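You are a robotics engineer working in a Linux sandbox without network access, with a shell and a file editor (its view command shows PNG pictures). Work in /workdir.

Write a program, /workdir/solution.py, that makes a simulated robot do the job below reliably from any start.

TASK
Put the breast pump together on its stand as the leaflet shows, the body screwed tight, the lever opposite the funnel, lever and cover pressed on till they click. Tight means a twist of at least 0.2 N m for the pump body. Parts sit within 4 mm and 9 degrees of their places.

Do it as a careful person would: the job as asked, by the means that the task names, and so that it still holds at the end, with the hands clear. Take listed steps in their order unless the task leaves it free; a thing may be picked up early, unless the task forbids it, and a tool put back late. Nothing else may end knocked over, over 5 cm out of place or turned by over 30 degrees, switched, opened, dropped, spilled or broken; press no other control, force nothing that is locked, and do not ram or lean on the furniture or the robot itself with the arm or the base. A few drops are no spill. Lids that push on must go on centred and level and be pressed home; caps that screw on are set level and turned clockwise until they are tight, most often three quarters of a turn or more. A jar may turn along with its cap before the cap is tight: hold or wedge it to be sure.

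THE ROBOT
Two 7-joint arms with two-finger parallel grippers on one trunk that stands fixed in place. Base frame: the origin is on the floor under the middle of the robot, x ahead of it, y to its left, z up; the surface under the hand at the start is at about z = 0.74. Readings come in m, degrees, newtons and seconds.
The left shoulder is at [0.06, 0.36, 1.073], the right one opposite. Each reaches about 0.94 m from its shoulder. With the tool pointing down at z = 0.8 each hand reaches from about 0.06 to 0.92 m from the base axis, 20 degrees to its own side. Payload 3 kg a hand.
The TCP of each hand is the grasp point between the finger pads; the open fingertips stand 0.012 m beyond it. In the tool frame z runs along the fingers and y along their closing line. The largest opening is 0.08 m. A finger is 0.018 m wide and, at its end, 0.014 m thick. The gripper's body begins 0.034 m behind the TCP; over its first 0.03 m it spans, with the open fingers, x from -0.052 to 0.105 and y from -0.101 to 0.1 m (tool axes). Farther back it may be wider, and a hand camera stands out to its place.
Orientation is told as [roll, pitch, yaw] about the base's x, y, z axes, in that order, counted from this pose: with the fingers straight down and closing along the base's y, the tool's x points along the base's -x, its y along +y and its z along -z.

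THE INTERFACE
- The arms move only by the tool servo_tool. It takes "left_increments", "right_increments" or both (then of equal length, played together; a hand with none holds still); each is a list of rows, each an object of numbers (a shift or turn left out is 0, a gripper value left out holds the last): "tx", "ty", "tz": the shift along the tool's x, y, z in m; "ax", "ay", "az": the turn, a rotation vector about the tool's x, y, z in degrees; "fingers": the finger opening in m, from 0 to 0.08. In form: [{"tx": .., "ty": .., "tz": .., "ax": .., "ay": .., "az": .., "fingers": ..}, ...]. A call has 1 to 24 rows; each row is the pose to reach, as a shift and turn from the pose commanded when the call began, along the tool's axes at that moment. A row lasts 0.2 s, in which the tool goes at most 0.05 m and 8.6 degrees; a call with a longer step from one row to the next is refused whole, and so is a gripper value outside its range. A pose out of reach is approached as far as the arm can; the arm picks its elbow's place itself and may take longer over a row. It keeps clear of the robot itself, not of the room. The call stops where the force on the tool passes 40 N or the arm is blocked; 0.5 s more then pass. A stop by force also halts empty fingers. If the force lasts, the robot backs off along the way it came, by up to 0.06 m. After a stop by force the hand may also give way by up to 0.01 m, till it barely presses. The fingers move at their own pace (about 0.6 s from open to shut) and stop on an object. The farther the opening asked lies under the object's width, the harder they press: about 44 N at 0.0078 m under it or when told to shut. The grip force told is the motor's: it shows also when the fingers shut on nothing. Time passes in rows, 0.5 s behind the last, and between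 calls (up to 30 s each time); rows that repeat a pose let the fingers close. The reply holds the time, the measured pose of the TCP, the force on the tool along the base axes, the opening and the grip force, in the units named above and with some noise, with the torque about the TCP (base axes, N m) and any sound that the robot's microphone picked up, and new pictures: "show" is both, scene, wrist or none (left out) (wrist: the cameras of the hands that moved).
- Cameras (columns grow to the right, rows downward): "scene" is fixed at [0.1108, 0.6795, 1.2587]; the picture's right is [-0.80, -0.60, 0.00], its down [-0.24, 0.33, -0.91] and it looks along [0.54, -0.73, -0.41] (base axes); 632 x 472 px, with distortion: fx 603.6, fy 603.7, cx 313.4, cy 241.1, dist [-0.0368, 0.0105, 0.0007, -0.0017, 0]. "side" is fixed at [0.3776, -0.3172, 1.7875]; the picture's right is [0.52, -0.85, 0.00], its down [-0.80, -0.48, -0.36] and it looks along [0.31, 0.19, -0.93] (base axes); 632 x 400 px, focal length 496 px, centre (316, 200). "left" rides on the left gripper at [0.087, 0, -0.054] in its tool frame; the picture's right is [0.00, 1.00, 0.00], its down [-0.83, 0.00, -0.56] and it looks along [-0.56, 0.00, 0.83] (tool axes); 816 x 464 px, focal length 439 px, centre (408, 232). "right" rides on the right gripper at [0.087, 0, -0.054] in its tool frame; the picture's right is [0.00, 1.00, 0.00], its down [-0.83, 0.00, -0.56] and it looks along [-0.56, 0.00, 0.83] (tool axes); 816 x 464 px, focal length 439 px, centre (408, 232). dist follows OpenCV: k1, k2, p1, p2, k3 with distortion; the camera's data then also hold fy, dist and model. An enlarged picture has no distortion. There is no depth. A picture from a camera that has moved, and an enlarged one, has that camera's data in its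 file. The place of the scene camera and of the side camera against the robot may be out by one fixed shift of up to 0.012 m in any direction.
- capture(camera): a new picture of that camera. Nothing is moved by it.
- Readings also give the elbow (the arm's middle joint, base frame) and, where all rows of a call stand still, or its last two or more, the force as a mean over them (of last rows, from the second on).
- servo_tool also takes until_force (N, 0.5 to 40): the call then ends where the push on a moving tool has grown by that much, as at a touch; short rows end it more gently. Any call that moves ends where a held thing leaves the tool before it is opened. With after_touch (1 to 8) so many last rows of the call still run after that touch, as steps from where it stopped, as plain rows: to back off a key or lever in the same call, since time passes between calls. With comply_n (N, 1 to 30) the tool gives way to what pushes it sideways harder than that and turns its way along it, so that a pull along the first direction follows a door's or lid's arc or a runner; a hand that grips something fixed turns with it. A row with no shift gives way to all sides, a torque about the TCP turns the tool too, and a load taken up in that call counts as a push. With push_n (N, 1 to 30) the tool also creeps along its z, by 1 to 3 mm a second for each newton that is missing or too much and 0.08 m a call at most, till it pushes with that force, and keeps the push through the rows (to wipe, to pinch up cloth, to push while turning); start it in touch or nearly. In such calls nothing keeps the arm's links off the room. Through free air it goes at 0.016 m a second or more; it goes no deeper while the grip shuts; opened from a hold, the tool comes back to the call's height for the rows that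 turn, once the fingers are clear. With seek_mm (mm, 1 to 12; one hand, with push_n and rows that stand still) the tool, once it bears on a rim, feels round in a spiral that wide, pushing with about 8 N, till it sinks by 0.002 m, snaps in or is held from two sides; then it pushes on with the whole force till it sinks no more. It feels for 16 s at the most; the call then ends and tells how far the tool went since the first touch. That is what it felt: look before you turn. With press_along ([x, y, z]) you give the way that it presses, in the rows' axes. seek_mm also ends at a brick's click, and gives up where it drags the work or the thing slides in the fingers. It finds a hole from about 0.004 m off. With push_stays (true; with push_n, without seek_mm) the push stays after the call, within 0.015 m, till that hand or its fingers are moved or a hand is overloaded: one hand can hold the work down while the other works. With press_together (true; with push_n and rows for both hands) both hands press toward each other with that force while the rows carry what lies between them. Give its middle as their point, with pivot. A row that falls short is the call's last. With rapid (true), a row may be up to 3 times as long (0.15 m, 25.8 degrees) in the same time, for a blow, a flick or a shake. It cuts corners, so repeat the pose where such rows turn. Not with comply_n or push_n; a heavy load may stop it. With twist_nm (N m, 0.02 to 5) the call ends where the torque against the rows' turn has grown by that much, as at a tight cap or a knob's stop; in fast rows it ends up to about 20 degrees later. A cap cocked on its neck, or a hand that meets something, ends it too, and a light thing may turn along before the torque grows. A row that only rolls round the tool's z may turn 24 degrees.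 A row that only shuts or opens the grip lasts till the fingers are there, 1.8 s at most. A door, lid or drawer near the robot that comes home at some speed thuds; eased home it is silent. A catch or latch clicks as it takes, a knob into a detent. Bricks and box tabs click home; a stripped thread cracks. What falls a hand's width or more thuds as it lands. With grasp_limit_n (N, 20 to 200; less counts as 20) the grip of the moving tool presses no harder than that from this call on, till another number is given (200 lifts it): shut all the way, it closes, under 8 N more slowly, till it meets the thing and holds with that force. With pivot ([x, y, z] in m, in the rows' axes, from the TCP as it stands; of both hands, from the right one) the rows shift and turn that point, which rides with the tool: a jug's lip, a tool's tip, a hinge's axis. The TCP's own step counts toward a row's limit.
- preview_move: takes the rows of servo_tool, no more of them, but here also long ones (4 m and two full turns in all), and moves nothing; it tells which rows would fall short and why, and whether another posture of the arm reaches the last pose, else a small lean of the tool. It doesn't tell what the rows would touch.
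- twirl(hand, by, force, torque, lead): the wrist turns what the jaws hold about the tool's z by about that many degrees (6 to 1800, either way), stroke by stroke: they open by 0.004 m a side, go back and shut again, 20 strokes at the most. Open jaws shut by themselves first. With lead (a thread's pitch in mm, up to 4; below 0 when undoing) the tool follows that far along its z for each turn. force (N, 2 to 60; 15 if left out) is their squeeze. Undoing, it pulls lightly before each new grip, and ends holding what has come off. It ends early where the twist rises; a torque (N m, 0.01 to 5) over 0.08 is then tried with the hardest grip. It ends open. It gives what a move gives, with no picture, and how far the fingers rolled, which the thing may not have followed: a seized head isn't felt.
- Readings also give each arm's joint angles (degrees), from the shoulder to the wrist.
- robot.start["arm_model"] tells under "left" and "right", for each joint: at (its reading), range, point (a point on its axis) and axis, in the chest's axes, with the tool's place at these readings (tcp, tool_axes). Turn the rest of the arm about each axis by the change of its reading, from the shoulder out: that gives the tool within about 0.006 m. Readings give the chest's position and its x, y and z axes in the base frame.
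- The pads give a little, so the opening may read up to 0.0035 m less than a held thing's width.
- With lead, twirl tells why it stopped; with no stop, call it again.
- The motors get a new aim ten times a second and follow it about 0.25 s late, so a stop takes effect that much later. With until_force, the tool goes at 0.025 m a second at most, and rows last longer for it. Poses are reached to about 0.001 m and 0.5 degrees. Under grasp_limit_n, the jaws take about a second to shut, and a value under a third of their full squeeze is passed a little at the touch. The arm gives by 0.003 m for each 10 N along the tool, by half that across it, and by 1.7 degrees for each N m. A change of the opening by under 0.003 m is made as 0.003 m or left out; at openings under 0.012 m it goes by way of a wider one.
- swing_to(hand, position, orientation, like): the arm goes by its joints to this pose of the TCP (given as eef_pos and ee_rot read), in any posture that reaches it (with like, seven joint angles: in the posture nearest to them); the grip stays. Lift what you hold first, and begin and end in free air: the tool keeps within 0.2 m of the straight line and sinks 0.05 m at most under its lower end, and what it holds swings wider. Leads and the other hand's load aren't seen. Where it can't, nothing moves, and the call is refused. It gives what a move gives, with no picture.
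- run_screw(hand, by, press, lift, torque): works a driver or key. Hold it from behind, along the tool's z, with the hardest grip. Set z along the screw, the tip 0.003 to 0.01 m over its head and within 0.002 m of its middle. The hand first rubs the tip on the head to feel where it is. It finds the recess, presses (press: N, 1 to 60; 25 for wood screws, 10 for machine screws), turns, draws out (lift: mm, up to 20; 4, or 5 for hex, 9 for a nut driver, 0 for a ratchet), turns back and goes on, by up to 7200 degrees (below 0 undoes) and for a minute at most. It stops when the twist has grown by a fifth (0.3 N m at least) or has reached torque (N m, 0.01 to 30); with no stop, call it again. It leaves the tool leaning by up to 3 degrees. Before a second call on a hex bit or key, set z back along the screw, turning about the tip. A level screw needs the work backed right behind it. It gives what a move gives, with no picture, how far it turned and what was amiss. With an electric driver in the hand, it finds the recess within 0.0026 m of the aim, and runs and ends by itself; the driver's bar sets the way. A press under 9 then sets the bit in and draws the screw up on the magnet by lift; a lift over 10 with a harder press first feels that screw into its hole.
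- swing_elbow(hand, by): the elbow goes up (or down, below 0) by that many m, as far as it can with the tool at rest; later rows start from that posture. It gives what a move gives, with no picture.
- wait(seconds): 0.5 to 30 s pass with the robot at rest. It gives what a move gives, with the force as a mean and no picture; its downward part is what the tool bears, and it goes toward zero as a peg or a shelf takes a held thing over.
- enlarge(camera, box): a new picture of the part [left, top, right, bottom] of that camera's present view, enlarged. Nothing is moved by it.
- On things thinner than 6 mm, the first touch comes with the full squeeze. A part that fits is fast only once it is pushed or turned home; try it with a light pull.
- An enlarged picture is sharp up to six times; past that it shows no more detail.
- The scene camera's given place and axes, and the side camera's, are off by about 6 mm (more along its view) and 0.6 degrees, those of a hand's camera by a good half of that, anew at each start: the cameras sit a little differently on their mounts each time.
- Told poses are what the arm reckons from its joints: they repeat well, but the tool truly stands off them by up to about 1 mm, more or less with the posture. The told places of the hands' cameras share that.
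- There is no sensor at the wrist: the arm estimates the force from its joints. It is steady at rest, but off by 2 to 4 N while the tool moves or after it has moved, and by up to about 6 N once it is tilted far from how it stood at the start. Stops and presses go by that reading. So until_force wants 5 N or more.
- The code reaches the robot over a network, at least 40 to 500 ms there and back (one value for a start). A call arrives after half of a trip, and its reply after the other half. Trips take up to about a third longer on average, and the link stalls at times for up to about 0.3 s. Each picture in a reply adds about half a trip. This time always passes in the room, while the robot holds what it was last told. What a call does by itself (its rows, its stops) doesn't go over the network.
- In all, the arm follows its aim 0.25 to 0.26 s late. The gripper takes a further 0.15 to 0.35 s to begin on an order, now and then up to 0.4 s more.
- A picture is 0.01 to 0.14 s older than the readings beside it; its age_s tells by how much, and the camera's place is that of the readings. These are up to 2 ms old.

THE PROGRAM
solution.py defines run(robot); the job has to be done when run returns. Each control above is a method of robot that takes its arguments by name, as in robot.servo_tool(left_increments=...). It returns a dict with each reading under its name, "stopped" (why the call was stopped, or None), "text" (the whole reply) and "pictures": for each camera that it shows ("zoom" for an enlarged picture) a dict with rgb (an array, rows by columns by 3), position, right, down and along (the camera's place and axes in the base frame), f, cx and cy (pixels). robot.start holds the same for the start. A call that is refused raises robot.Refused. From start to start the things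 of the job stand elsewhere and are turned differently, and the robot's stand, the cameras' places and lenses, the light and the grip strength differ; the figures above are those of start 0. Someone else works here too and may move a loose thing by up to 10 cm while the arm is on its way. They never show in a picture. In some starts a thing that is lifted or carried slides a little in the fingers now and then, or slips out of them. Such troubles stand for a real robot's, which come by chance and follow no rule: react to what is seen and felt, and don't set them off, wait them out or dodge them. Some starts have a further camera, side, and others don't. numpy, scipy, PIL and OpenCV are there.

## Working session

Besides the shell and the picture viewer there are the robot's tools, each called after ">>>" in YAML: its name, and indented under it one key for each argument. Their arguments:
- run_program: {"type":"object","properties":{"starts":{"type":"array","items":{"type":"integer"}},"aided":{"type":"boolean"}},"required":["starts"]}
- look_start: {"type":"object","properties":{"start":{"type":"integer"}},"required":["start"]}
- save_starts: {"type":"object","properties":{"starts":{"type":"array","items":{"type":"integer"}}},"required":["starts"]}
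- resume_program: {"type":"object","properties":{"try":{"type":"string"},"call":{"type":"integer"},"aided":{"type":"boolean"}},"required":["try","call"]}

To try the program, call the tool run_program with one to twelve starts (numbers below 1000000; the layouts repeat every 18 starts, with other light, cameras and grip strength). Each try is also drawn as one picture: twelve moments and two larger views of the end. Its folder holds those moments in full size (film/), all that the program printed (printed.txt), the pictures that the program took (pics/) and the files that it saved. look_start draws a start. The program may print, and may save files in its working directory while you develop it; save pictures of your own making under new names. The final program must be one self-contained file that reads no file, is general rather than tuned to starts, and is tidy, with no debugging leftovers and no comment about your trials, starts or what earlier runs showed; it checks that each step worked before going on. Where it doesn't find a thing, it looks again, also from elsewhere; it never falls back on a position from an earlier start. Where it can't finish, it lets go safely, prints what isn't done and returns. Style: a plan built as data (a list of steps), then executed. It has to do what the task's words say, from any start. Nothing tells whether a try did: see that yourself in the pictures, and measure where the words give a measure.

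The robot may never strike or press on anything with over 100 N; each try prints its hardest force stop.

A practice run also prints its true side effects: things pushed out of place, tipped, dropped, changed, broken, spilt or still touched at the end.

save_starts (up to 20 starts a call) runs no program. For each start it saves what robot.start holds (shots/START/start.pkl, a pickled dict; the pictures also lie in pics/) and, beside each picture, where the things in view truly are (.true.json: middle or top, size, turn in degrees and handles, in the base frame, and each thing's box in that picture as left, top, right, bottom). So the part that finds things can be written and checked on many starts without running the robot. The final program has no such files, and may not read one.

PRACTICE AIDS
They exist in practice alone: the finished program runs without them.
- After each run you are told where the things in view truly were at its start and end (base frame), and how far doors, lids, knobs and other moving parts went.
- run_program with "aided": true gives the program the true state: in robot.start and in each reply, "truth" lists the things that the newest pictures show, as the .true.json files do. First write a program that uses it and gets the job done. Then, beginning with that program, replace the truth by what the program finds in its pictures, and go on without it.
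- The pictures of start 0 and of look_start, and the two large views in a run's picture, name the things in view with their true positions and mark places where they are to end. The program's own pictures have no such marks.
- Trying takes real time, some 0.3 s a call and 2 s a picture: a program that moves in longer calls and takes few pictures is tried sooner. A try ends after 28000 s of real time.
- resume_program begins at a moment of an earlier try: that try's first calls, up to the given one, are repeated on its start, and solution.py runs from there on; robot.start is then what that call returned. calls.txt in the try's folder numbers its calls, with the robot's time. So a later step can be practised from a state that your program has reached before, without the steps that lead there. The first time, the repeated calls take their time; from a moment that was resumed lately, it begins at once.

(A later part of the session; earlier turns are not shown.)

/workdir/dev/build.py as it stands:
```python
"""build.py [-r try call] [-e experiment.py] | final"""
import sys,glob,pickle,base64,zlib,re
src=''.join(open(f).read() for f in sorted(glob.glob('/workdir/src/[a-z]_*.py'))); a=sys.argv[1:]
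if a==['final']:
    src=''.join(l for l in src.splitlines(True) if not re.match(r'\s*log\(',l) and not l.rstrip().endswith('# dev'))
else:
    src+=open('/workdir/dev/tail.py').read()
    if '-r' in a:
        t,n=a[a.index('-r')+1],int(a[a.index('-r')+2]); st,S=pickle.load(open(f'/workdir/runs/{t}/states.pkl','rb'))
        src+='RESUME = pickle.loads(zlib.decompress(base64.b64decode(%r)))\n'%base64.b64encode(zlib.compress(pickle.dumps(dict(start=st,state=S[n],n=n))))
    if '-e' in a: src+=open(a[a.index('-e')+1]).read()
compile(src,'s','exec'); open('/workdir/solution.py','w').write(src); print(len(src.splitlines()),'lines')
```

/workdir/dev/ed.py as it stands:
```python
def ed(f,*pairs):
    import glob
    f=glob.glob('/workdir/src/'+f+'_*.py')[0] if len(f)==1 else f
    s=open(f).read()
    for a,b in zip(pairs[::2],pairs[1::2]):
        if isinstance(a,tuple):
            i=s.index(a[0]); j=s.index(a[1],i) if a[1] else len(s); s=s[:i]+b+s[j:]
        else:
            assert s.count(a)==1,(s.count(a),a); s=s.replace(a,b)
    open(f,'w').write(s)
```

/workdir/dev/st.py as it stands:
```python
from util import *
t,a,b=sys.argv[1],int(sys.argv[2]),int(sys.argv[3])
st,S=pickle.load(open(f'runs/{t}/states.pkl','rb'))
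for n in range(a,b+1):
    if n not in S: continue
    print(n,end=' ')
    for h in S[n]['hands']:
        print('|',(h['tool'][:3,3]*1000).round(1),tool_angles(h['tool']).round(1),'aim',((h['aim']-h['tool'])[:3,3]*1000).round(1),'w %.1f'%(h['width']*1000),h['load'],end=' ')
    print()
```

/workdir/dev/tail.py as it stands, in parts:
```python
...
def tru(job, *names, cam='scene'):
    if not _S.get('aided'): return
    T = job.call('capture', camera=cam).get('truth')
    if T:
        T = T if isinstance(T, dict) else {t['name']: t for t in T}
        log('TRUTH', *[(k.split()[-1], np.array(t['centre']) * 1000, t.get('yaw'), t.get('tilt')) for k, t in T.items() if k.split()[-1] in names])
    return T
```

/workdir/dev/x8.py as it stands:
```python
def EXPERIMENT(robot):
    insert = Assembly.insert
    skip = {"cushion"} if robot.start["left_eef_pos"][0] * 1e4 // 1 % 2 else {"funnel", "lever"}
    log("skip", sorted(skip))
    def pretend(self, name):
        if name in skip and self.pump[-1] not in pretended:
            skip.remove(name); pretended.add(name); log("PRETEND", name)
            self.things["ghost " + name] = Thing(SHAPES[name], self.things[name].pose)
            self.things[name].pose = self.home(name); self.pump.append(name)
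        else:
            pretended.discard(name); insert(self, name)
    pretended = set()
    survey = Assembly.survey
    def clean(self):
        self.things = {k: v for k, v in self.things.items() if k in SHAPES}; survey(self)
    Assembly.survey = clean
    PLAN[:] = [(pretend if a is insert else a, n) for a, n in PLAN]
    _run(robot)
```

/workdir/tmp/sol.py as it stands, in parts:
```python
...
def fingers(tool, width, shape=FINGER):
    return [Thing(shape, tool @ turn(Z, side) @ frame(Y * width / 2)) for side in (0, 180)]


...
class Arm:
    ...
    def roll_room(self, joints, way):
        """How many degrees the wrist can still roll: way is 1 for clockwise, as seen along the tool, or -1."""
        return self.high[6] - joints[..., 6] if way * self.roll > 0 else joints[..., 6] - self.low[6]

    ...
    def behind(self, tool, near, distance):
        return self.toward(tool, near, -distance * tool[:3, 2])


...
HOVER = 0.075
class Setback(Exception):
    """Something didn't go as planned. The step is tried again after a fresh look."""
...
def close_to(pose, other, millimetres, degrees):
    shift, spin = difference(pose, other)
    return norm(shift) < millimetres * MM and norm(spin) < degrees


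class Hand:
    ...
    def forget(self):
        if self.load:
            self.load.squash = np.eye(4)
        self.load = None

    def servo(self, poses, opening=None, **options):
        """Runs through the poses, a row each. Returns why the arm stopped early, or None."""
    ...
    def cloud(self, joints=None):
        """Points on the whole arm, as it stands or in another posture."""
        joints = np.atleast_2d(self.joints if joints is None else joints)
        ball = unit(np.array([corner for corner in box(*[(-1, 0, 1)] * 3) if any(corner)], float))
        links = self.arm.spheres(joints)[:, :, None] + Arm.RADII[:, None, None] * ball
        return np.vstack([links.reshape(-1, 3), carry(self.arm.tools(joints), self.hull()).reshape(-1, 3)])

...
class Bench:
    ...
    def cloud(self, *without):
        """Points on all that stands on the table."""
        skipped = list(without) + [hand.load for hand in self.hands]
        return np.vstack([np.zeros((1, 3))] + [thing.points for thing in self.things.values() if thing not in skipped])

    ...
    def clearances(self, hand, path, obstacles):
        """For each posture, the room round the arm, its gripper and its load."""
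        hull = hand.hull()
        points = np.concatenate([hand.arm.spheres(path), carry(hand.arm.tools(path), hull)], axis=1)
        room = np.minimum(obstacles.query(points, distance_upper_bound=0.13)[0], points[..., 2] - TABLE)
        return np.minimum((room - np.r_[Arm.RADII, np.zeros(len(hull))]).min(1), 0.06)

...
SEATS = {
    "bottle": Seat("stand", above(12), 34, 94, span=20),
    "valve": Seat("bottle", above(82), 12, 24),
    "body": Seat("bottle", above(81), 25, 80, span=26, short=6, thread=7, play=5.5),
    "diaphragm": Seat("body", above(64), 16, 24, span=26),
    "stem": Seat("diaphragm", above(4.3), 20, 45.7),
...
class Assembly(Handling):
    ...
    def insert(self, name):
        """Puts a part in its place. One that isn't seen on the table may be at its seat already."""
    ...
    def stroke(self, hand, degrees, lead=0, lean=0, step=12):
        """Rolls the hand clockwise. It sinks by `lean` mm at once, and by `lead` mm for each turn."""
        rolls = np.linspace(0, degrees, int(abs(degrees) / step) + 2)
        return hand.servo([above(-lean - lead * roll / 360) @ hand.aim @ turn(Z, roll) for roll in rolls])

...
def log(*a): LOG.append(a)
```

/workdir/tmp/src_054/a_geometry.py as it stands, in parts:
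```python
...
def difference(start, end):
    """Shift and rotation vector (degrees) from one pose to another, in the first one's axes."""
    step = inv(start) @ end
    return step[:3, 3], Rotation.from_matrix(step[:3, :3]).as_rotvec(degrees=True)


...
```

```bash
cd /workdir && cat runs/059_start168/log.txt | cut -c1-250
```

```text
#417 624s TRUTH (stem [499 -119 924] 157 0)
#419 645s TRUTH (stem [499 -119 924] 157 0)
#420 647s servo right [499.9 -127 815.5] 52.2 [-3.1 -1.7 2.1]
#421 647s TRUTH (stem [499 -119 924] 157 0) (body [481 -121 873] 5 0)
#422 648s servo right [499.8 -126.9 815.5] 70.1 [-3 -1.4 1.7]
#423 648s TRUTH (stem [485 -117 926] 120 72) (body [481 -120 873] 3 0)
#424 649s servo right [500.5 -132.7 818.1] 70.1 [-3.1 -0.5 1.3]
#425 649s TRUTH (stem [485 -117 926] 120 72) (body [480 -120 873] 3 0)
#426 651s servo right [501.5 -139 821.5] 70.1 [-3.2 -0.8 1.6]
#427 651s TRUTH (stem [485 -117 926] 120 72) (body [480 -120 873] 3 0)
#428 652s servo right [502.1 -144.4 825] 70.1 [-3.7 -1.4 1.6]
#429 652s TRUTH (stem [485 -117 926] 120 72) (body [480 -120 873] 3 0)
#430 653s servo right [504.5 -166.8 836.4] 70.1 [-2.7 -1.1 1.1]
#431 653s TRUTH (stem [485 -117 926] 120 72) (body [480 -120 873] 3 0)
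#432 654s servo right [506.5 -189.1 847.6] 70.1 [-3.4 -1.1 1.2]
#433 654s TRUTH (stem [485 -117 926] 120 72) (body [480 -120 873] 3 0)
#434 655s servo right [508.6 -211.5 858.8] 70.1 [-3.7 -1.5 1.3]
#435 655s TRUTH (stem [485 -117 926] 120 72) (body [480 -120 873] 3 0)
#436 656s servo right [511.2 -233.7 869.8] 70.1 [-4 -2 0.9]
#437 656s TRUTH (stem [485 -117 926] 120 72) (body [480 -120 873] 3 0)
#438 658s servo left [390.7 -129.5 961.2] 56.3 [-0.2 -0.4 1.1]
#439 658s TRUTH (stem [485 -117 926] 120 72) (body [480 -120 873] 3 0)
#440 659s servo left [384.5 -130.6 968.6] 56.3 [0.7 0.2 2.2]
#441 659s TRUTH (stem [485 -117 926] 120 72) (body [480 -120 873] 3 0)
#442 660s servo left [377.6 -131.4 975.7] 56.3 [1.1 1 1.5]
#443 660s TRUTH (stem [485 -117 926] 120 72) (body [480 -120 873] 3 0)
#444 661s servo left [364.6 -134.2 991] 56.3 [1.8 0.4 3.5]
#445 661s TRUTH (stem [485 -117 926] 120 72) (body [480 -120 873] 3 0)
#446 662s servo left [351.8 -136.4 1005.7] 56.3 [0.9 0.7 1.8]
#447 662s TRUTH (stem [485 -117 926] 120 72) (body [480 -120 873] 3 0)
#447 662s END real 82.9 cpu 0.806
```

```bash
cd /workdir && cat > /tmp/e.py <<'E'
import sys; sys.path.insert(0,'dev')
from ed import ed
ed('i','''        tru(self, name, SEATS[name].onto, "body", "bottle")  # dev
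''','''        hand.busy = False
        tru(self, name, SEATS[name].onto, "body", "bottle")  # dev
''')
ed('g','''        crowded = self.clearances(hand, joints[None], cKDTree(hand.other.cloud()))[0] < 0.055
''','''        reaching = hand.cloud([joints, hand.arm.behind(goal, joints, -HOVER)[1]])
        crowded = cKDTree(hand.other.cloud()).query(reaching)[0].min() < 0.06
''')
E
python3 /tmp/e.py; grep -n "busy" src/*.py; python3 dev/build.py -e dev/x8.py; timeout 550 python3 dev/dry.py '[0,5]' | tail -8
```

```text
src/f_hand.py:37:    tool's axes, and `girth` the free width of what is gripped. A hand that is `busy` doesn't make way.
src/f_hand.py:44:        self.camera, self.other, self.busy, self.mishaps = Camera(), None, False, []
src/f_hand.py:142:        self.busy = False
src/g_scene.py:120:        if (crowded or path is None) and not hand.other.busy:
src/g_scene.py:121:            was_busy, hand.busy = hand.busy, True
src/g_scene.py:123:            hand.busy, path = was_busy, self.way(hand, joints)
src/h_fetch.py:163:        giver.busy = True
src/i_job.py:196:        hand.busy = False
src/i_job.py:203:        hand.busy = True
src/i_job.py:344:        hand.other.busy = True
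src/i_job.py:347:        hand.busy = True
src/i_job.py:510:            hand.busy = False
2324 linesTraceback (most recent call last):
  File "/workdir/dev/dry.py", line 54, in <module>
    for n in eval(sys.argv[1]): play(Dry(n),n)
                                ~~~~^^^^^^^^^^
  File "/workdir/dev/dry.py", line 41, in play
    getattr(j,a)(p)
    ~~~~~~~~~~~~^^^
  File "/workdir/tmp/sol.py", line 1875, in insert
    hand = self.put_in(name, hands)
  File "/workdir/tmp/sol.py", line 1921, in put_in
    self.line_up(name, hands)
    ~~~~~~~~~~~~^^^^^^^^^^^^^
  File "/workdir/tmp/sol.py", line 1948, in line_up
    self.check_last(self.measure(hands, self.goal(name, out)[:3, 3]))
    ~~~~~~~~~~~~~~~^^^^^^^^^^^^^^^^^^^^^^^^^^^^^^^^^^^^^^^^^^^^^^^^^^
  File "/workdir/tmp/sol.py", line 1812, in check_last
    for trace in traces if trace.thing is last and len(trace.local) > 25]
                 ^^^^^^
TypeError: 'NoneType' object is not iterable
```

```bash
cd /workdir && grep -A60 "STEP insert funnel" runs/054_start167/log.txt | grep "review\|seen\|pushed\|snap" | cut -c1-200; grep -A40 "STEP insert cover" runs/054_start167/log.txt | tail -8 | cut -c1-200; echo; grep -B14 "SETBACK the cushion caught" runs/054_start171/log.txt | grep -v "in hand" | cut -c1-170; echo;  grep -B16 "SETBACK the cover can't" runs/054_start165/log.txt | cut -c1-170
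```

```text
#563 1045s pushed 0 [-1.16 0.03 0.15]
#565 1046s seen [-0.2 0.11 0.11]
#575 1060s review funnel 0.554 (0.638) [-1.6 0.6 5.6] 0.995 v575.jpg
#600 1111s pushed 0 [-0.61 0.58 0.52]
#602 1112s seen [0.74 1.3 1.18]
#612 1128s review cushion 0.8 (0.614 0.586 [-0.6 0.6 5.7]) [0.4 0.1 1.8] 0.00878 v612.jpg
#637 1174s push 9.24 2.09 give 4.68 [6.2 -1 7] 16.6
#638 1176s TEXT servo_tool heard: snap
#638 1176s push 11.1 3.24 give 6.54 [5.6 -0.8 10.2] 16.6
#638 1176s pushed 1 [-2.7 1 0.3]
#645 1187s watch right 0.503 (0.503 [0.53 -0.21 1.13] [0.1 -20.8 104.9])
#649 1192s review cover 0.752 (0.645 0.448 [-1.1 0.3 3.3]) [0.05 0.08 0.48] 1 v649.jpg
#649 1192s STEP straighten cover 0
#653 1205s END real 1.71e+03 cpu 179

#507 753s measure (0.626) pump [0.34 -0.32 0.53] [-0.05 0.31 -0.12] 0.511 hold [1.33 0.7 0.21] v507.jpg
#507 753s line up [0 -1.5 -11.4] [0.79 0.35 0]
#509 755s measure (0.621) pump [-0.29 0.21 0.82] [0.08 0.03 0.04] 0.574 hold [-0.13 -0.28 -0.88] v509.jpg
#509 755s line up [0.37 -0.1 -0.41] [0.09 0.26 0]
#511 762s TEXT servo_tool stopped in row 18 (left hand): the force on the tool changed by as much as was asked; the commanded pose now lies on the row's line, as far alon
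#511 762s push 1.87 0 give 0 [0 0.5 3.2] 44.9
#512 764s push 2.8 0.195 give 1.17 [-0.6 0.8 4.1] 46.2
#513 765s push 3.54 0.637 give 1.78 [-2.1 0.7 3.6] 46.2
#514 766s push 4.1 0.835 give 2.4 [-3 0.5 3.4] 46.2
#514 766s pushed 0 [11.7 0.4 0.1]
#516 767s measure (0.664) pump [1.13 0.04 -0.54] [0.08 -0.21 -0.63] 0.449 hold [-0.93 -0.18 1.2] v516.jpg
#516 767s seen [11.5 2.5 4.4]
#517 770s SETBACK the cushion caught on its way in
--
#533 789s measure (0.598) pump [0.3 -0.08 0.82] [-0.11 0.17 -0.06] 0.523 hold [0.63 0.18 0.08] v533.jpg
#533 789s line up [0.7 1 -10.8] [-0.1 0.04 -0]
#535 791s measure (0.606) pump [-0.15 -0.04 0.7] [0.09 -0.06 0.06] 0.511 hold [-0.71 -0.17 -0.56] v535.jpg
#535 791s line up [0.2 0.48 -0.37] [0.06 -0.18 0]
#537 798s TEXT servo_tool stopped in row 18 (left hand): the force on the tool changed by as much as was asked; the commanded pose now lies on the row's line, as far alon
#537 798s push -0.423 0 give 0 [2.3 -1.5 1.2] 46.2
#538 800s push 3.13 0.401 give 1.72 [0.1 -1.9 4.1] 46.2
#539 801s push 5.68 0.991 give 2.08 [-0.9 -1.7 7.1] 46.2
#539 801s pushed 0 [7 1.8 0.4]
#541 802s measure (0.628) pump [1.5 0.33 -0.97] [0.12 -0.42 0.7] 0.421 hold [2.3 0.2 -0.5] v541.jpg
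#541 802s seen [8.5 1.3 2.2]
#542 807s SETBACK the cushion caught on its way in

#565 880s grip 51.2 53 [0.45 -0.35 0.28] 25.5
#567 881s in hand 0.758 [-0 -0.21 -0.3] [-0.04 0.22 -0] v567.jpg
#567 881s measure (0.635) pump [-0.56 -0.05 -0.2] [-0.07 -0.05 -0.17] 0.769 hold [-0.11 -0.19 0.3] v567.jpg
#567 881s line up [0.1 0.3 -10.6] [0.12 -0.38 0]
#569 884s in hand 0.675 [0.28 0.12 0.05] [-1.7 -2.6 0] v569.jpg
#569 884s measure (0.643) pump [0.12 -0.18 -0.06] [0 0.12 -0.04] 0.649 hold [-0.22 0.25 -0.08] v569.jpg
#569 884s line up [0.37 -0.03 -0.15] [1.8 2.8 -0]
#571 887s in hand 0.681 [-0.33 -0.44 0.84] [1.6 2.5 -0] v571.jpg
#571 887s measure (0.645) pump [-0.29 0.3 0.07] [0.02 0.02 0.14] 0.628 hold [0.13 -0.54 -0.84] v571.jpg
#571 887s line up [0.07 -0.6 -0.25] [-1.7 -2 -0]
#573 890s in hand 0.669 [0.16 -0.08 -0.72] [-0.97 -1.45 -0] v573.jpg
#573 890s measure (0.634) pump [0.18 -0.13 -0.44] [-0.03 0.05 -0.08] 0.574 hold [-0.37 0.02 0.72] v573.jpg
#573 890s line up [-0.03 0.31 0.76] [1.5 2 0]
#575 893s in hand 0.67 [-0.06 0.64 0.17] [1.3 1.8 0] v575.jpg
#575 893s measure (0.652) pump [-0.11 -0.03 -0.05] [0.08 0.06 0.13] 0.523 hold [0.39 0.52 -0.15] v575.jpg
#575 893s line up [-0.17 -0.32 -0.24] [-1.1 -1.8 -0]
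#576 896s SETBACK the cover can't be lined up
```

```bash
cd /workdir && python3 - <<'E'
import sys; sys.path.insert(0,'dev')
from ed import ed
ed('i','close_to(part.pose, goal, 1.5, 2)','close_to(part.pose, goal, 1.5, 1.5 + lap / 2)')
E
grep -n "def measure" dev/dry.py; sed -i 's/^\(\s*\)def measure/\1def check_last(self,t): pass\n\1def measure/' dev/dry.py; timeout 550 python3 dev/dry.py '[0,5]' | tail -8; python3 dev/build.py -e dev/x8.py
```

```text
29:    def measure(s,*a): pass
0 ok [0.44 -0.04] sta:l1 bot:l0 val:r2 bod:r5 m screw:r0@90 face:l6@440 dia:r1 ste:r0 lev:r9 m fun:l1 cus:l2 cov:l2 60s
5 ok [0.41 -0.01] sta:l1 bot:r0 val:l1 bod:r6 m screw:r0@150 face:l6@55 dia:l1 ste:l0 lev:r10 m fun:l1 cus:l1 cov:l1 58s
2324 lines
```

>>> run_program:
  starts: [168,166,173]

```text
start 168: the program ran to its end; ended at 1150 s after 724 calls; force stops 2, the hardest at 40 N; side effects: none; picture: runs/060_start168/film.png
truly, at the start (base frame, m): pump stand middle [0.729, 0.176, 0.763], turned 59.0 degrees; collecting bottle middle [0.546, 0.054, 0.787], turned -53.0 degrees; pump valve middle [0.552, 0.175, 0.752], turned 171.0 degrees; pump diaphragm middle [0.666, 0.055, 0.752], turned 10.0 degrees; pump stem middle [0.771, 0.004, 0.763], turned -156.0 degrees; pump funnel middle [0.653, 0.539, 0.769], turned 141.0 degrees; funnel cushion middle [0.547, 0.243, 0.762], turned -174.0 degrees; pump body middle [0.709, 0.32, 0.78], turned -76.0 degrees; pump lever middle [0.723, -0.178, 0.76], turned 54.0 degrees; funnel cover middle [0.711, 0.433, 0.752], turned -4.0 degrees; lever post middle [0.67, -0.232, 0.787], turned -63.0 degrees; funnel block middle [0.61, 0.375, 0.751], turned -90.0 degrees
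truly, at the end (base frame, m): pump stand middle [0.501, -0.118, 0.763], turned -1.0 degrees; collecting bottle middle [0.502, -0.118, 0.799], turned 104.0 degrees; pump valve middle [0.502, -0.118, 0.846], turned -39.0 degrees; pump diaphragm middle [0.502, -0.117, 0.909], turned -12.0 degrees; pump stem middle [0.502, -0.118, 0.924], turned 161.0 degrees; pump funnel middle [0.44, -0.127, 0.909], turned 8.0 degrees; funnel cushion middle [0.434, -0.128, 0.913], turned 111.0 degrees; pump body middle [0.484, -0.12, 0.873], turned 9.0 degrees; pump lever middle [0.522, -0.115, 0.878], turned 9.0 degrees; funnel cover middle [0.412, -0.13, 0.931], turned -118.0 degrees; funnel block middle [0.61, 0.375, 0.751], turned -90.0 degrees
Setback: the lever has come off the pump
Setback: the pump isn't where it was
Setback: the funnel has come off the pump
The pump is put together.

start 166: the program ran to its end; ended at 1883 s after 1112 calls; force stops 1, the hardest at 40 N; side effects: pump diaphragm on the floor; picture: runs/060_start166/film.png
truly, at the start (base frame, m): pump stand middle [0.7, 0.1, 0.763], turned -90.0 degrees; collecting bottle middle [0.804, -0.067, 0.787], turned -112.0 degrees; pump valve middle [0.598, 0.014, 0.752], turned -170.0 degrees; pump diaphragm middle [0.693, -0.047, 0.752], turned -139.0 degrees; pump stem middle [0.521, -0.101, 0.763], turned -27.0 degrees; pump funnel middle [0.512, 0.175, 0.769], turned 134.0 degrees; funnel cushion middle [0.825, 0.099, 0.762], turned 129.0 degrees; pump body middle [0.812, 0.291, 0.76], turned -10.0 degrees; pump lever middle [0.49, -0.001, 0.761], turned -116.0 degrees; funnel cover middle [0.811, 0.413, 0.752], turned 78.0 degrees; funnel block middle [0.66, 0.325, 0.751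], turned -90.0 degrees; lever post middle [0.74, -0.22, 0.787], turned -90.0 degrees
truly, at the end (base frame, m): pump stand middle [0.609, 0.121, 0.763], turned -112.0 degrees; collecting bottle middle [0.609, 0.121, 0.799], turned 44.0 degrees; pump valve middle [0.609, 0.121, 0.846], turned -52.0 degrees; pump diaphragm middle [0.172, -0.198, 0.02], turned 44.0 degrees; pump stem middle [0.521, -0.101, 0.763], turned -27.0 degrees; pump funnel middle [0.512, 0.175, 0.769], turned 134.0 degrees; funnel cushion middle [0.825, 0.099, 0.762], turned 129.0 degrees; pump body middle [0.591, 0.125, 0.873], turned -12.0 degrees; pump lever middle [0.49, -0.001, 0.761], turned -116.0 degrees; funnel cover middle [0.811, 0.413, 0.752], turned 78.0 degrees
Setback: the left hand didn't get hold of a part
Setback: the diaphragm isn't on the pump
Setback: the diaphragm isn't on the pump
Setback: the diaphragm isn't on the pump
Setback: the diaphragm isn't on the pump
Setback: the diaphragm isn't on the pump
Setback: the diaphragm isn't on the pump
Setback: the diaphragm isn't on the pump
Setback: the diaphragm isn't on the pump
Not done: pretend diaphragm, pretend stem, pretend lever, pretend funnel, pretend cushion, pretend cover, straighten cover

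start 173: the program ran to its end; ended at 1596 s after 879 calls; force stops 0; side effects: none; picture: runs/060_start173/film.png
truly, at the start (base frame, m): pump stand middle [0.738, 0.095, 0.763], turned 86.0 degrees; collecting bottle middle [0.733, -0.019, 0.787], turned 59.0 degrees; pump valve middle [0.571, 0.258, 0.752], turned -47.0 degrees; pump diaphragm middle [0.465, -0.04, 0.752], turned -20.0 degrees; pump stem middle [0.664, -0.253, 0.763], turned -74.0 degrees; pump funnel middle [0.751, 0.252, 0.769], turned -34.0 degrees; funnel cushion middle [0.565, -0.048, 0.762], turned 46.0 degrees; pump body middle [0.899, 0.395, 0.76], turned 115.0 degrees; pump lever middle [0.853, -0.254, 0.761], turned -42.0 degrees; funnel cover middle [0.707, 0.496, 0.752], turned 141.0 degrees; funnel block middle [0.66, 0.325, 0.751], turned -90.0 degrees; lever post middle [0.74, -0.22, 0.787], turned -90.0 degrees; leaflet middle [0.99, 0.079, 0.873], turned -94.0 degrees
truly, at the end (base frame, m): pump stand middle [0.519, 0.11, 0.763], turned 63.0 degrees; collecting bottle middle [0.519, 0.109, 0.799], turned 36.0 degrees; pump valve middle [0.519, 0.109, 0.846], turned -88.0 degrees; pump diaphragm middle [0.518, 0.11, 0.909], turned 14.0 degrees; pump stem middle [0.519, 0.109, 0.924], turned -86.0 degrees; pump funnel middle [0.567, 0.149, 0.909], turned 149.0 degrees; funnel cushion middle [0.572, 0.152, 0.912], turned -137.0 degrees; pump body middle [0.533, 0.12, 0.873], turned -141.0 degrees; pump lever middle [0.503, 0.096, 0.878], turned -141.0 degrees; funnel cover middle [0.588, 0.167, 0.931], turned 129.0 degrees
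Setback: the lever has come off the pump
Setback: the funnel has come off the pump
Setback: the left hand didn't get hold of a part
Setback: the cushion has slipped out of the fingers
The pump is put together.
```

```bash
cd /workdir && grep -A45 "STEP pretend diaphragm 0" runs/060_start166/log.txt | grep -v " find (" | cut -c1-330 | head -50; echo; grep -B12 -A2 "isn't where" runs/060_start168/log.txt | cut -c1-260
```

```text
#389 571s STEP pretend diaphragm 0
#389 571s fetch diaphragm right 0.398 0.043 [-0 -0 29] [0 0 -1] (0.0899 0.228)
#395 581s inspect 0.801 [694 -47.7 751.8] v395.jpg
#398 587s grip 26 43 [0.09 0.62 -0.27] 29.1
#401 589s in hand 0.737 [-0.44 -1.04 0.77] [-0.28 -0.02 0] v401.jpg
#404 594s watch left 0.602 (0.602 [0.51 0.3 1.11] [-0 -20.9 -59.9])
#409 598s in hand 0.638 [0.22 0.42 0.15] [0.12 0.03 0.01] v409.jpg
#409 598s measure (0.664) pump [2.2 -1.4 0.1] [0.24 0.16 0.03] 0.199 hold [-0.6 -0.17 -0.07] v409.jpg
#409 598s last body 0.664 (0.919 0.982)
#409 598s line up [1.1 -2.3 -11] [-0.63 -0 -0]
#412 600s in hand 0.669 [-0.14 -0.19 -0.6] [-0.08 -0.05 0.01] v412.jpg
#412 600s measure (0.679) pump [-0.15 0.03 -0.4] [-0.13 -0.04 -0.03] 0.262 hold [-0.13 0.04 0.83] v412.jpg
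#412 600s last body 0.637 (0.847 0.916)
#412 600s line up [0.25 -0.5 1.45] [0.37 0.1 -0]
#415 601s in hand 0.663 [-0.09 -0.12 0.46] [-0.07 0.05 0.01] v415.jpg
#415 601s measure (0.674) pump [-0.05 0.15 -0.15] [0.01 -0.01 0.01] 0.25 hold [-0.21 0.04 -0.23] v415.jpg
#415 601s last body 0.674 (0.854 0.93)
#415 601s line up [0.14 0.05 -0.27] [-0.21 0.02 -0]
#417 606s push 2.8 0 give 1.26 [0.9 -0.8 2.8] 41.2
#418 607s push 4.66 0 give 2.31 [0.3 -1 4.7] 41.6
#418 607s pushed 0 [1.27 0.85 0.33]
#421 608s in hand 0.696 [-0.32 -0.66 -0.84] [-0.08 -0.07 -0.01] v421.jpg
#421 608s measure (0.691) pump [0.06 0.09 -0.23] [0.05 0.09 -0] 0.275 hold [-0.08 -0.04 1.33] v421.jpg
#421 608s seen [-0.07 0.84 0.33]
#422 609s TEXT servo_tool stopped in row 1 (right hand): the force on the tool passed its limit at 40 N (the readings are from after the stop); the commanded pose is now the measured one
#424 611s watch left 0.286 (0.286 [0.56 0.32 1.1] [-0 -20.9 -74.9])
#428 613s review diaphragm 0.418 (0.681) [-5.4 1 8.7] 0.944 v428.jpg
#428 613s watch left 0.596 (0.596 [0.7 0.27 1.03] [-0 -30.9 -119.9])
#432 620s review diaphragm 0.408 (0.664) [-5.6 1 8.3] 0.949 v432.jpg
#432 620s watch left 2.37 (2.37 [0.48 0.25 1] [-0.1 -40.9 -44.9])
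#437 630s review diaphragm 0.409 (0.67) [-5.8 0.8 7.7] 0.947 v437.jpg
#437 630s SETBACK the diaphragm isn't on the pump
#450 652s TEXT servo_tool heard: thud
#452 654s TEXT swing_to heard: thud, thud
#481 683s survey leaflet(990 88 873 0) block(659 325 751 0) post(739 -221 787 0) stand(608 121 763 0) bottle(607 122 799 0) valve(607 121 846 0) body(590 125 873 0) cover(809 413 752 0) stem(520 -101 763 0) cushion(824 99 762 0) lever(489 -2 760 92) funnel(511 175 770 0) (([0 0 0] [-0.21 0.1 0.22]) ([-0 0 -0.01] [0.1 0.12 -0.46]
#517 755s survey leaflet(990 88 873 0) block(659 326 751 0) post(739 -220 787 0) stand(608 121 763 0) bottle(608 122 799 0) valve(607 122 845 1) body(590 125 873 0) cover(809 413 752 0) stem(520 -101 763 0) cushion(824 99 761 0) lever(489 -2 760 92) funnel(511 175 770 0) (([0 0 0] [-0.21 0.1 0.22]) ([-0 0 -0.01] [0.1 0.12 -0.46]

#517 807s review lever 0.719 (0.634) [0.18 0.38 0.69] 0.00523 v517.jpg
#517 807s STEP pretend funnel 0
#517 807s PRETEND funnel
#517 807s STEP pretend cushion 0
#517 807s fetch cushion left 1.78 0.0488 [-0 0 49.5] [0 -0 -1] (1.47 inf)
#522 816s inspect 0.854 [547.4 242.6 762.2] v522.jpg
#525 822s grip 21.4 48.8 [-0 0.33 -1.31] 27.7
#528 825s in hand 0.671 [-0.14 1.28 1.13] [-0.2 0.19 -0.01] v528.jpg
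#531 830s brace right -264 6 3.42 [41.6] 3.42
#536 839s grip 51.8 53 [-0.06 0.44 -0.48] 27.7
#538 840s in hand 0.646 [0 -0.04 -0.27] [0.07 -0.1 -0] v538.jpg
#538 840s lost 0.324 v538.jpg
#538 840s SETBACK the pump isn't where it was
#545 851s STEP pretend cushion 1
#547 853s brace right -264 6 3.43 [39.8] 3.43
```

```bash
cd /workdir && python3 dev/st.py 060_start166 420 425 | cut -d'|' -f1,3; for d in runs/04[5-9]_start* runs/05[0-46]_start* runs/060_start*; do grep -H -B1 -A1 "passed its limit" $d/log.txt | sed 's/TEXT servo_tool stopped in//; s/the force on the tool passed its limit//; s/(the readings are from after the stop)//; s/; the commanded pose is now the measured one//; s/runs\/\([0-9]*\)_start\([0-9]*\)\/log.txt[-:]/\1_\2/' | cut -c1-80 | tr '\n' '~' | sed 's/~--~/\n/g; s/~$/\n/'; done | cut -c1-240
```

```text
420 | [610.6 120.8 927.3] [-0.1  0.1 87.7] aim [0.1 0.  0. ] w 41.6 ['diaphragm'] 
421 | [610.6 120.8 927.3] [-0.1  0.1 87.7] aim [0.1 0.  0. ] w 41.6 [] 
422 | [610.6 120.9 927.4] [-0.1  0.1 87.7] aim [0. 0. 0.] w 48.3 [] 
423 | [611.  120.6 947.7] [-0.1  0.1 87.7] aim [-0.4  0.3 -0.3] w 42.8 [] 
424 | [ 610.5  121.  1002.7] [-0.1  0.  87.7] aim [-0.   0.  -0.3] w 42.8 [] 
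425 | [ 610.5  119.9 1003.3] [-0.2  0.  87.7] aim [-0.   1.1 -0.9] w 42.8 [] 
045_79#123 168s push 3.85 1.8 give 1.56 [1.3 0.2 3.8] 14.8~045_79#124 168s  row 1 (left hand):  at 40 N ~045_79#124 168s pushed 0 [-1.7 1.1 0.4]
045_79#386 538s FORWARD~045_79#388 541s  row 1 (right hand):  at 40 N ~045_79#392 546s tighten 1 6.5 0.505 0.56 -0.14 [-1.8 -0.5 -0.2] 51.2
046_81#357 506s TRUTH (bottle [443 7 809] -90 13) (body [440 6 885] -63 13)~046_81#358 508s  row 1 (left hand):  at 43 N ~046_81#361 515s tighten 0 7.32 0.075 -0.03 0.34 [-8.2 9.1 16.8] 0
047_67#282 387s variant lean 4~047_67#286 393s  row 3 (left hand):  at 40 N ~047_67#286 393s variant F -0.2
047_67#293 399s variant lean 7~047_67#297 404s  row 4 (left hand):  at 40 N ~047_67#297 404s variant F -0.2
047_76#587 575s variant F 13.8~047_76#588 576s  row 1 (left hand):  at 40 N ~047_76#589 577s tighten 0 7.25 0.095 0.13 -0.19 [0.4 -0.2 -15.3] 48.5
047_79#121 162s push 0.309 0 give 0.285 [-0.4 2.1 0.3] 14.8~047_79#122 164s  row 3 (left hand):  at 40 N ~047_79#122 164s pushed 0 [-0.48 0.79 0.34]
047_81#294 417s variant lean 0~047_81#295 419s  row 1 (left hand):  at 40 N ~047_81#298 421s variant F 0
048_89#118 166s push 0.97 1.9 give 0.912 [-0.99 0.24 0.97] 14.4~048_89#119 168s  row 3 (left hand):  at 40 N ~048_89#119 168s pushed 0 [-1.6 0.4 0.2]
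048_89#122 168s seen [-0.45 0.24 0.69]~048_89#123 170s  row 1 (left hand):  at 44 N ~048_89#125 172s watch right 0.331 [0.54 -0.31 1.04] [-0.1 -20.7 120.1]
048_95#122 173s push 3.95 1.7 give 1.18 [-0.7 -1.1 4] 14.6~048_95#123 174s  row 2 (left hand):  at 40 N ~048_95#123 174s pushed 0 [-0.94 0.46 0.1]
048_95#503 743s inspect 0.791 [488.3 334.1 769.9] v503.jpg~048_95#506 748s  row 1 (left hand):  at 40 N ~048_95#506 748s grip 57.8 55.8 [-0.26 -0.34 0.09] 0.2
049_101#121 167s push -1.41 0 give 0.0884 [0.7 -2.4 -1.4] 14.6~049_101#122 168s  row 5 (left hand):  at 40 N ~049_101#122 168s pushed 0 [-0.39 0.94 0.33]
049_104#1107 1943s aside 0.303 [0.48 0 0.74]~049_104#1111 1947s TEXT servo_tool heard: pop / stopped in row 1 (right hand):  ~049_104#1111 1947s END real 2.99e+03 cpu 703
049_109#799 1415s aside 12.1 [0.6 0.04 0.74]~049_109#803 1423s  row 7 (left hand):  at 40 N ~049_109#803 1423s push -0.22 0 give 0 [0.7 1.9 -0.2] 54.1
051_123#122 180s push 2.44 2.4 give 1.27 [-0.6 -0.7 2.4] 14.4~051_123#123 181s  row 3 (left hand):  at 40 N ~051_123#123 181s pushed 0 [-1.9 0.5 0.1]
054_193#382 611s grip 49.3 50 [-0.35 -0.31 -0.36] 38.7~054_193#383 615s  row 15 (left hand):  at 40 N ~054_193#383 615s stroke 211 [0.2 0.6 0.1] [-0.22 -0.15 -0.1] [17.5 6.2 30.4 140.
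060_166#421 608s seen [-0.07 0.84 0.33]~060_166#422 609s  row 1 (right hand):  at 40 N ~060_166#424 611s watch left 0.286 (0.286 [0.56 0.32 1.1] [-0 -20.9 -74.9])
060_168#121 171s pushed 0 [-2.2 0.3 0.3]~060_168#122 172s  row 1 (left hand):  at 40 N ~060_168#124 172s in hand 0.739 [-0.55 0.06 -0.08] [0.45 -0.16 -0] v124.jpg
060_168#647 1026s inspect 0.846 [410.4 69.1 762.2] v647.jpg~060_168#650 1032s  row 1 (left hand):  at 40 N ~060_168#651 1034s grip 21.4 48.8 [-0.57 0.16 -1.32] 27
```

```bash
cd /workdir && python3 - <<'E'
import sys; sys.path.insert(0,'dev')
from ed import ed
ed('f',('    def grip(self','    def draw_back'),'''    def set_fingers(self, width, **options):
        """Opens or shuts the fingers. A stop by force cancels the order, so it is then given again."""
        if all(self.servo([self.aim], width, **options) for _ in range(3)):
            raise Setback(f"the {self.name} hand's fingers are blocked")

    def grip(self, girth, shape):
        self.girth = girth
        self.set_fingers(0, grasp_limit_n=30 if shape.soft else 200)

    def open(self, width):
        self.forget()
        self.set_fingers(width)
        self.girth = 0

''')
ed('i','''            part = way * np.clip(hand.arm.roll_room(hand.joints, way), 3, abs(degrees))
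            self.stroke(hand, part, **sinking)
            log("stroke", part, hand.force, hand.torque, hand.joints)
            degrees -= part
''','''            start, roll = hand.aim, np.clip(hand.arm.roll_room(hand.joints, way), 3, abs(degrees))
            if self.stroke(hand, way * roll, **sinking):
                roll = (way * difference(start, hand.aim)[1][2] + 8) % 360
            log("stroke", way * roll, hand.force, hand.torque, hand.joints)
            degrees -= way * roll
''')
E
grep -n "def difference" -A6 src/a_geometry.py; python3 dev/build.py
```

```text
81:def difference(start, end):
82-    """Shift and rotation vector (degrees) from one pose to another, in the first one's axes."""
83-    step = inv(start) @ end
84-    return step[:3, 3], Rotation.from_matrix(step[:3, :3]).as_rotvec(degrees=True)
85-
86-
87-def bearing(direction):
2310 lines
```

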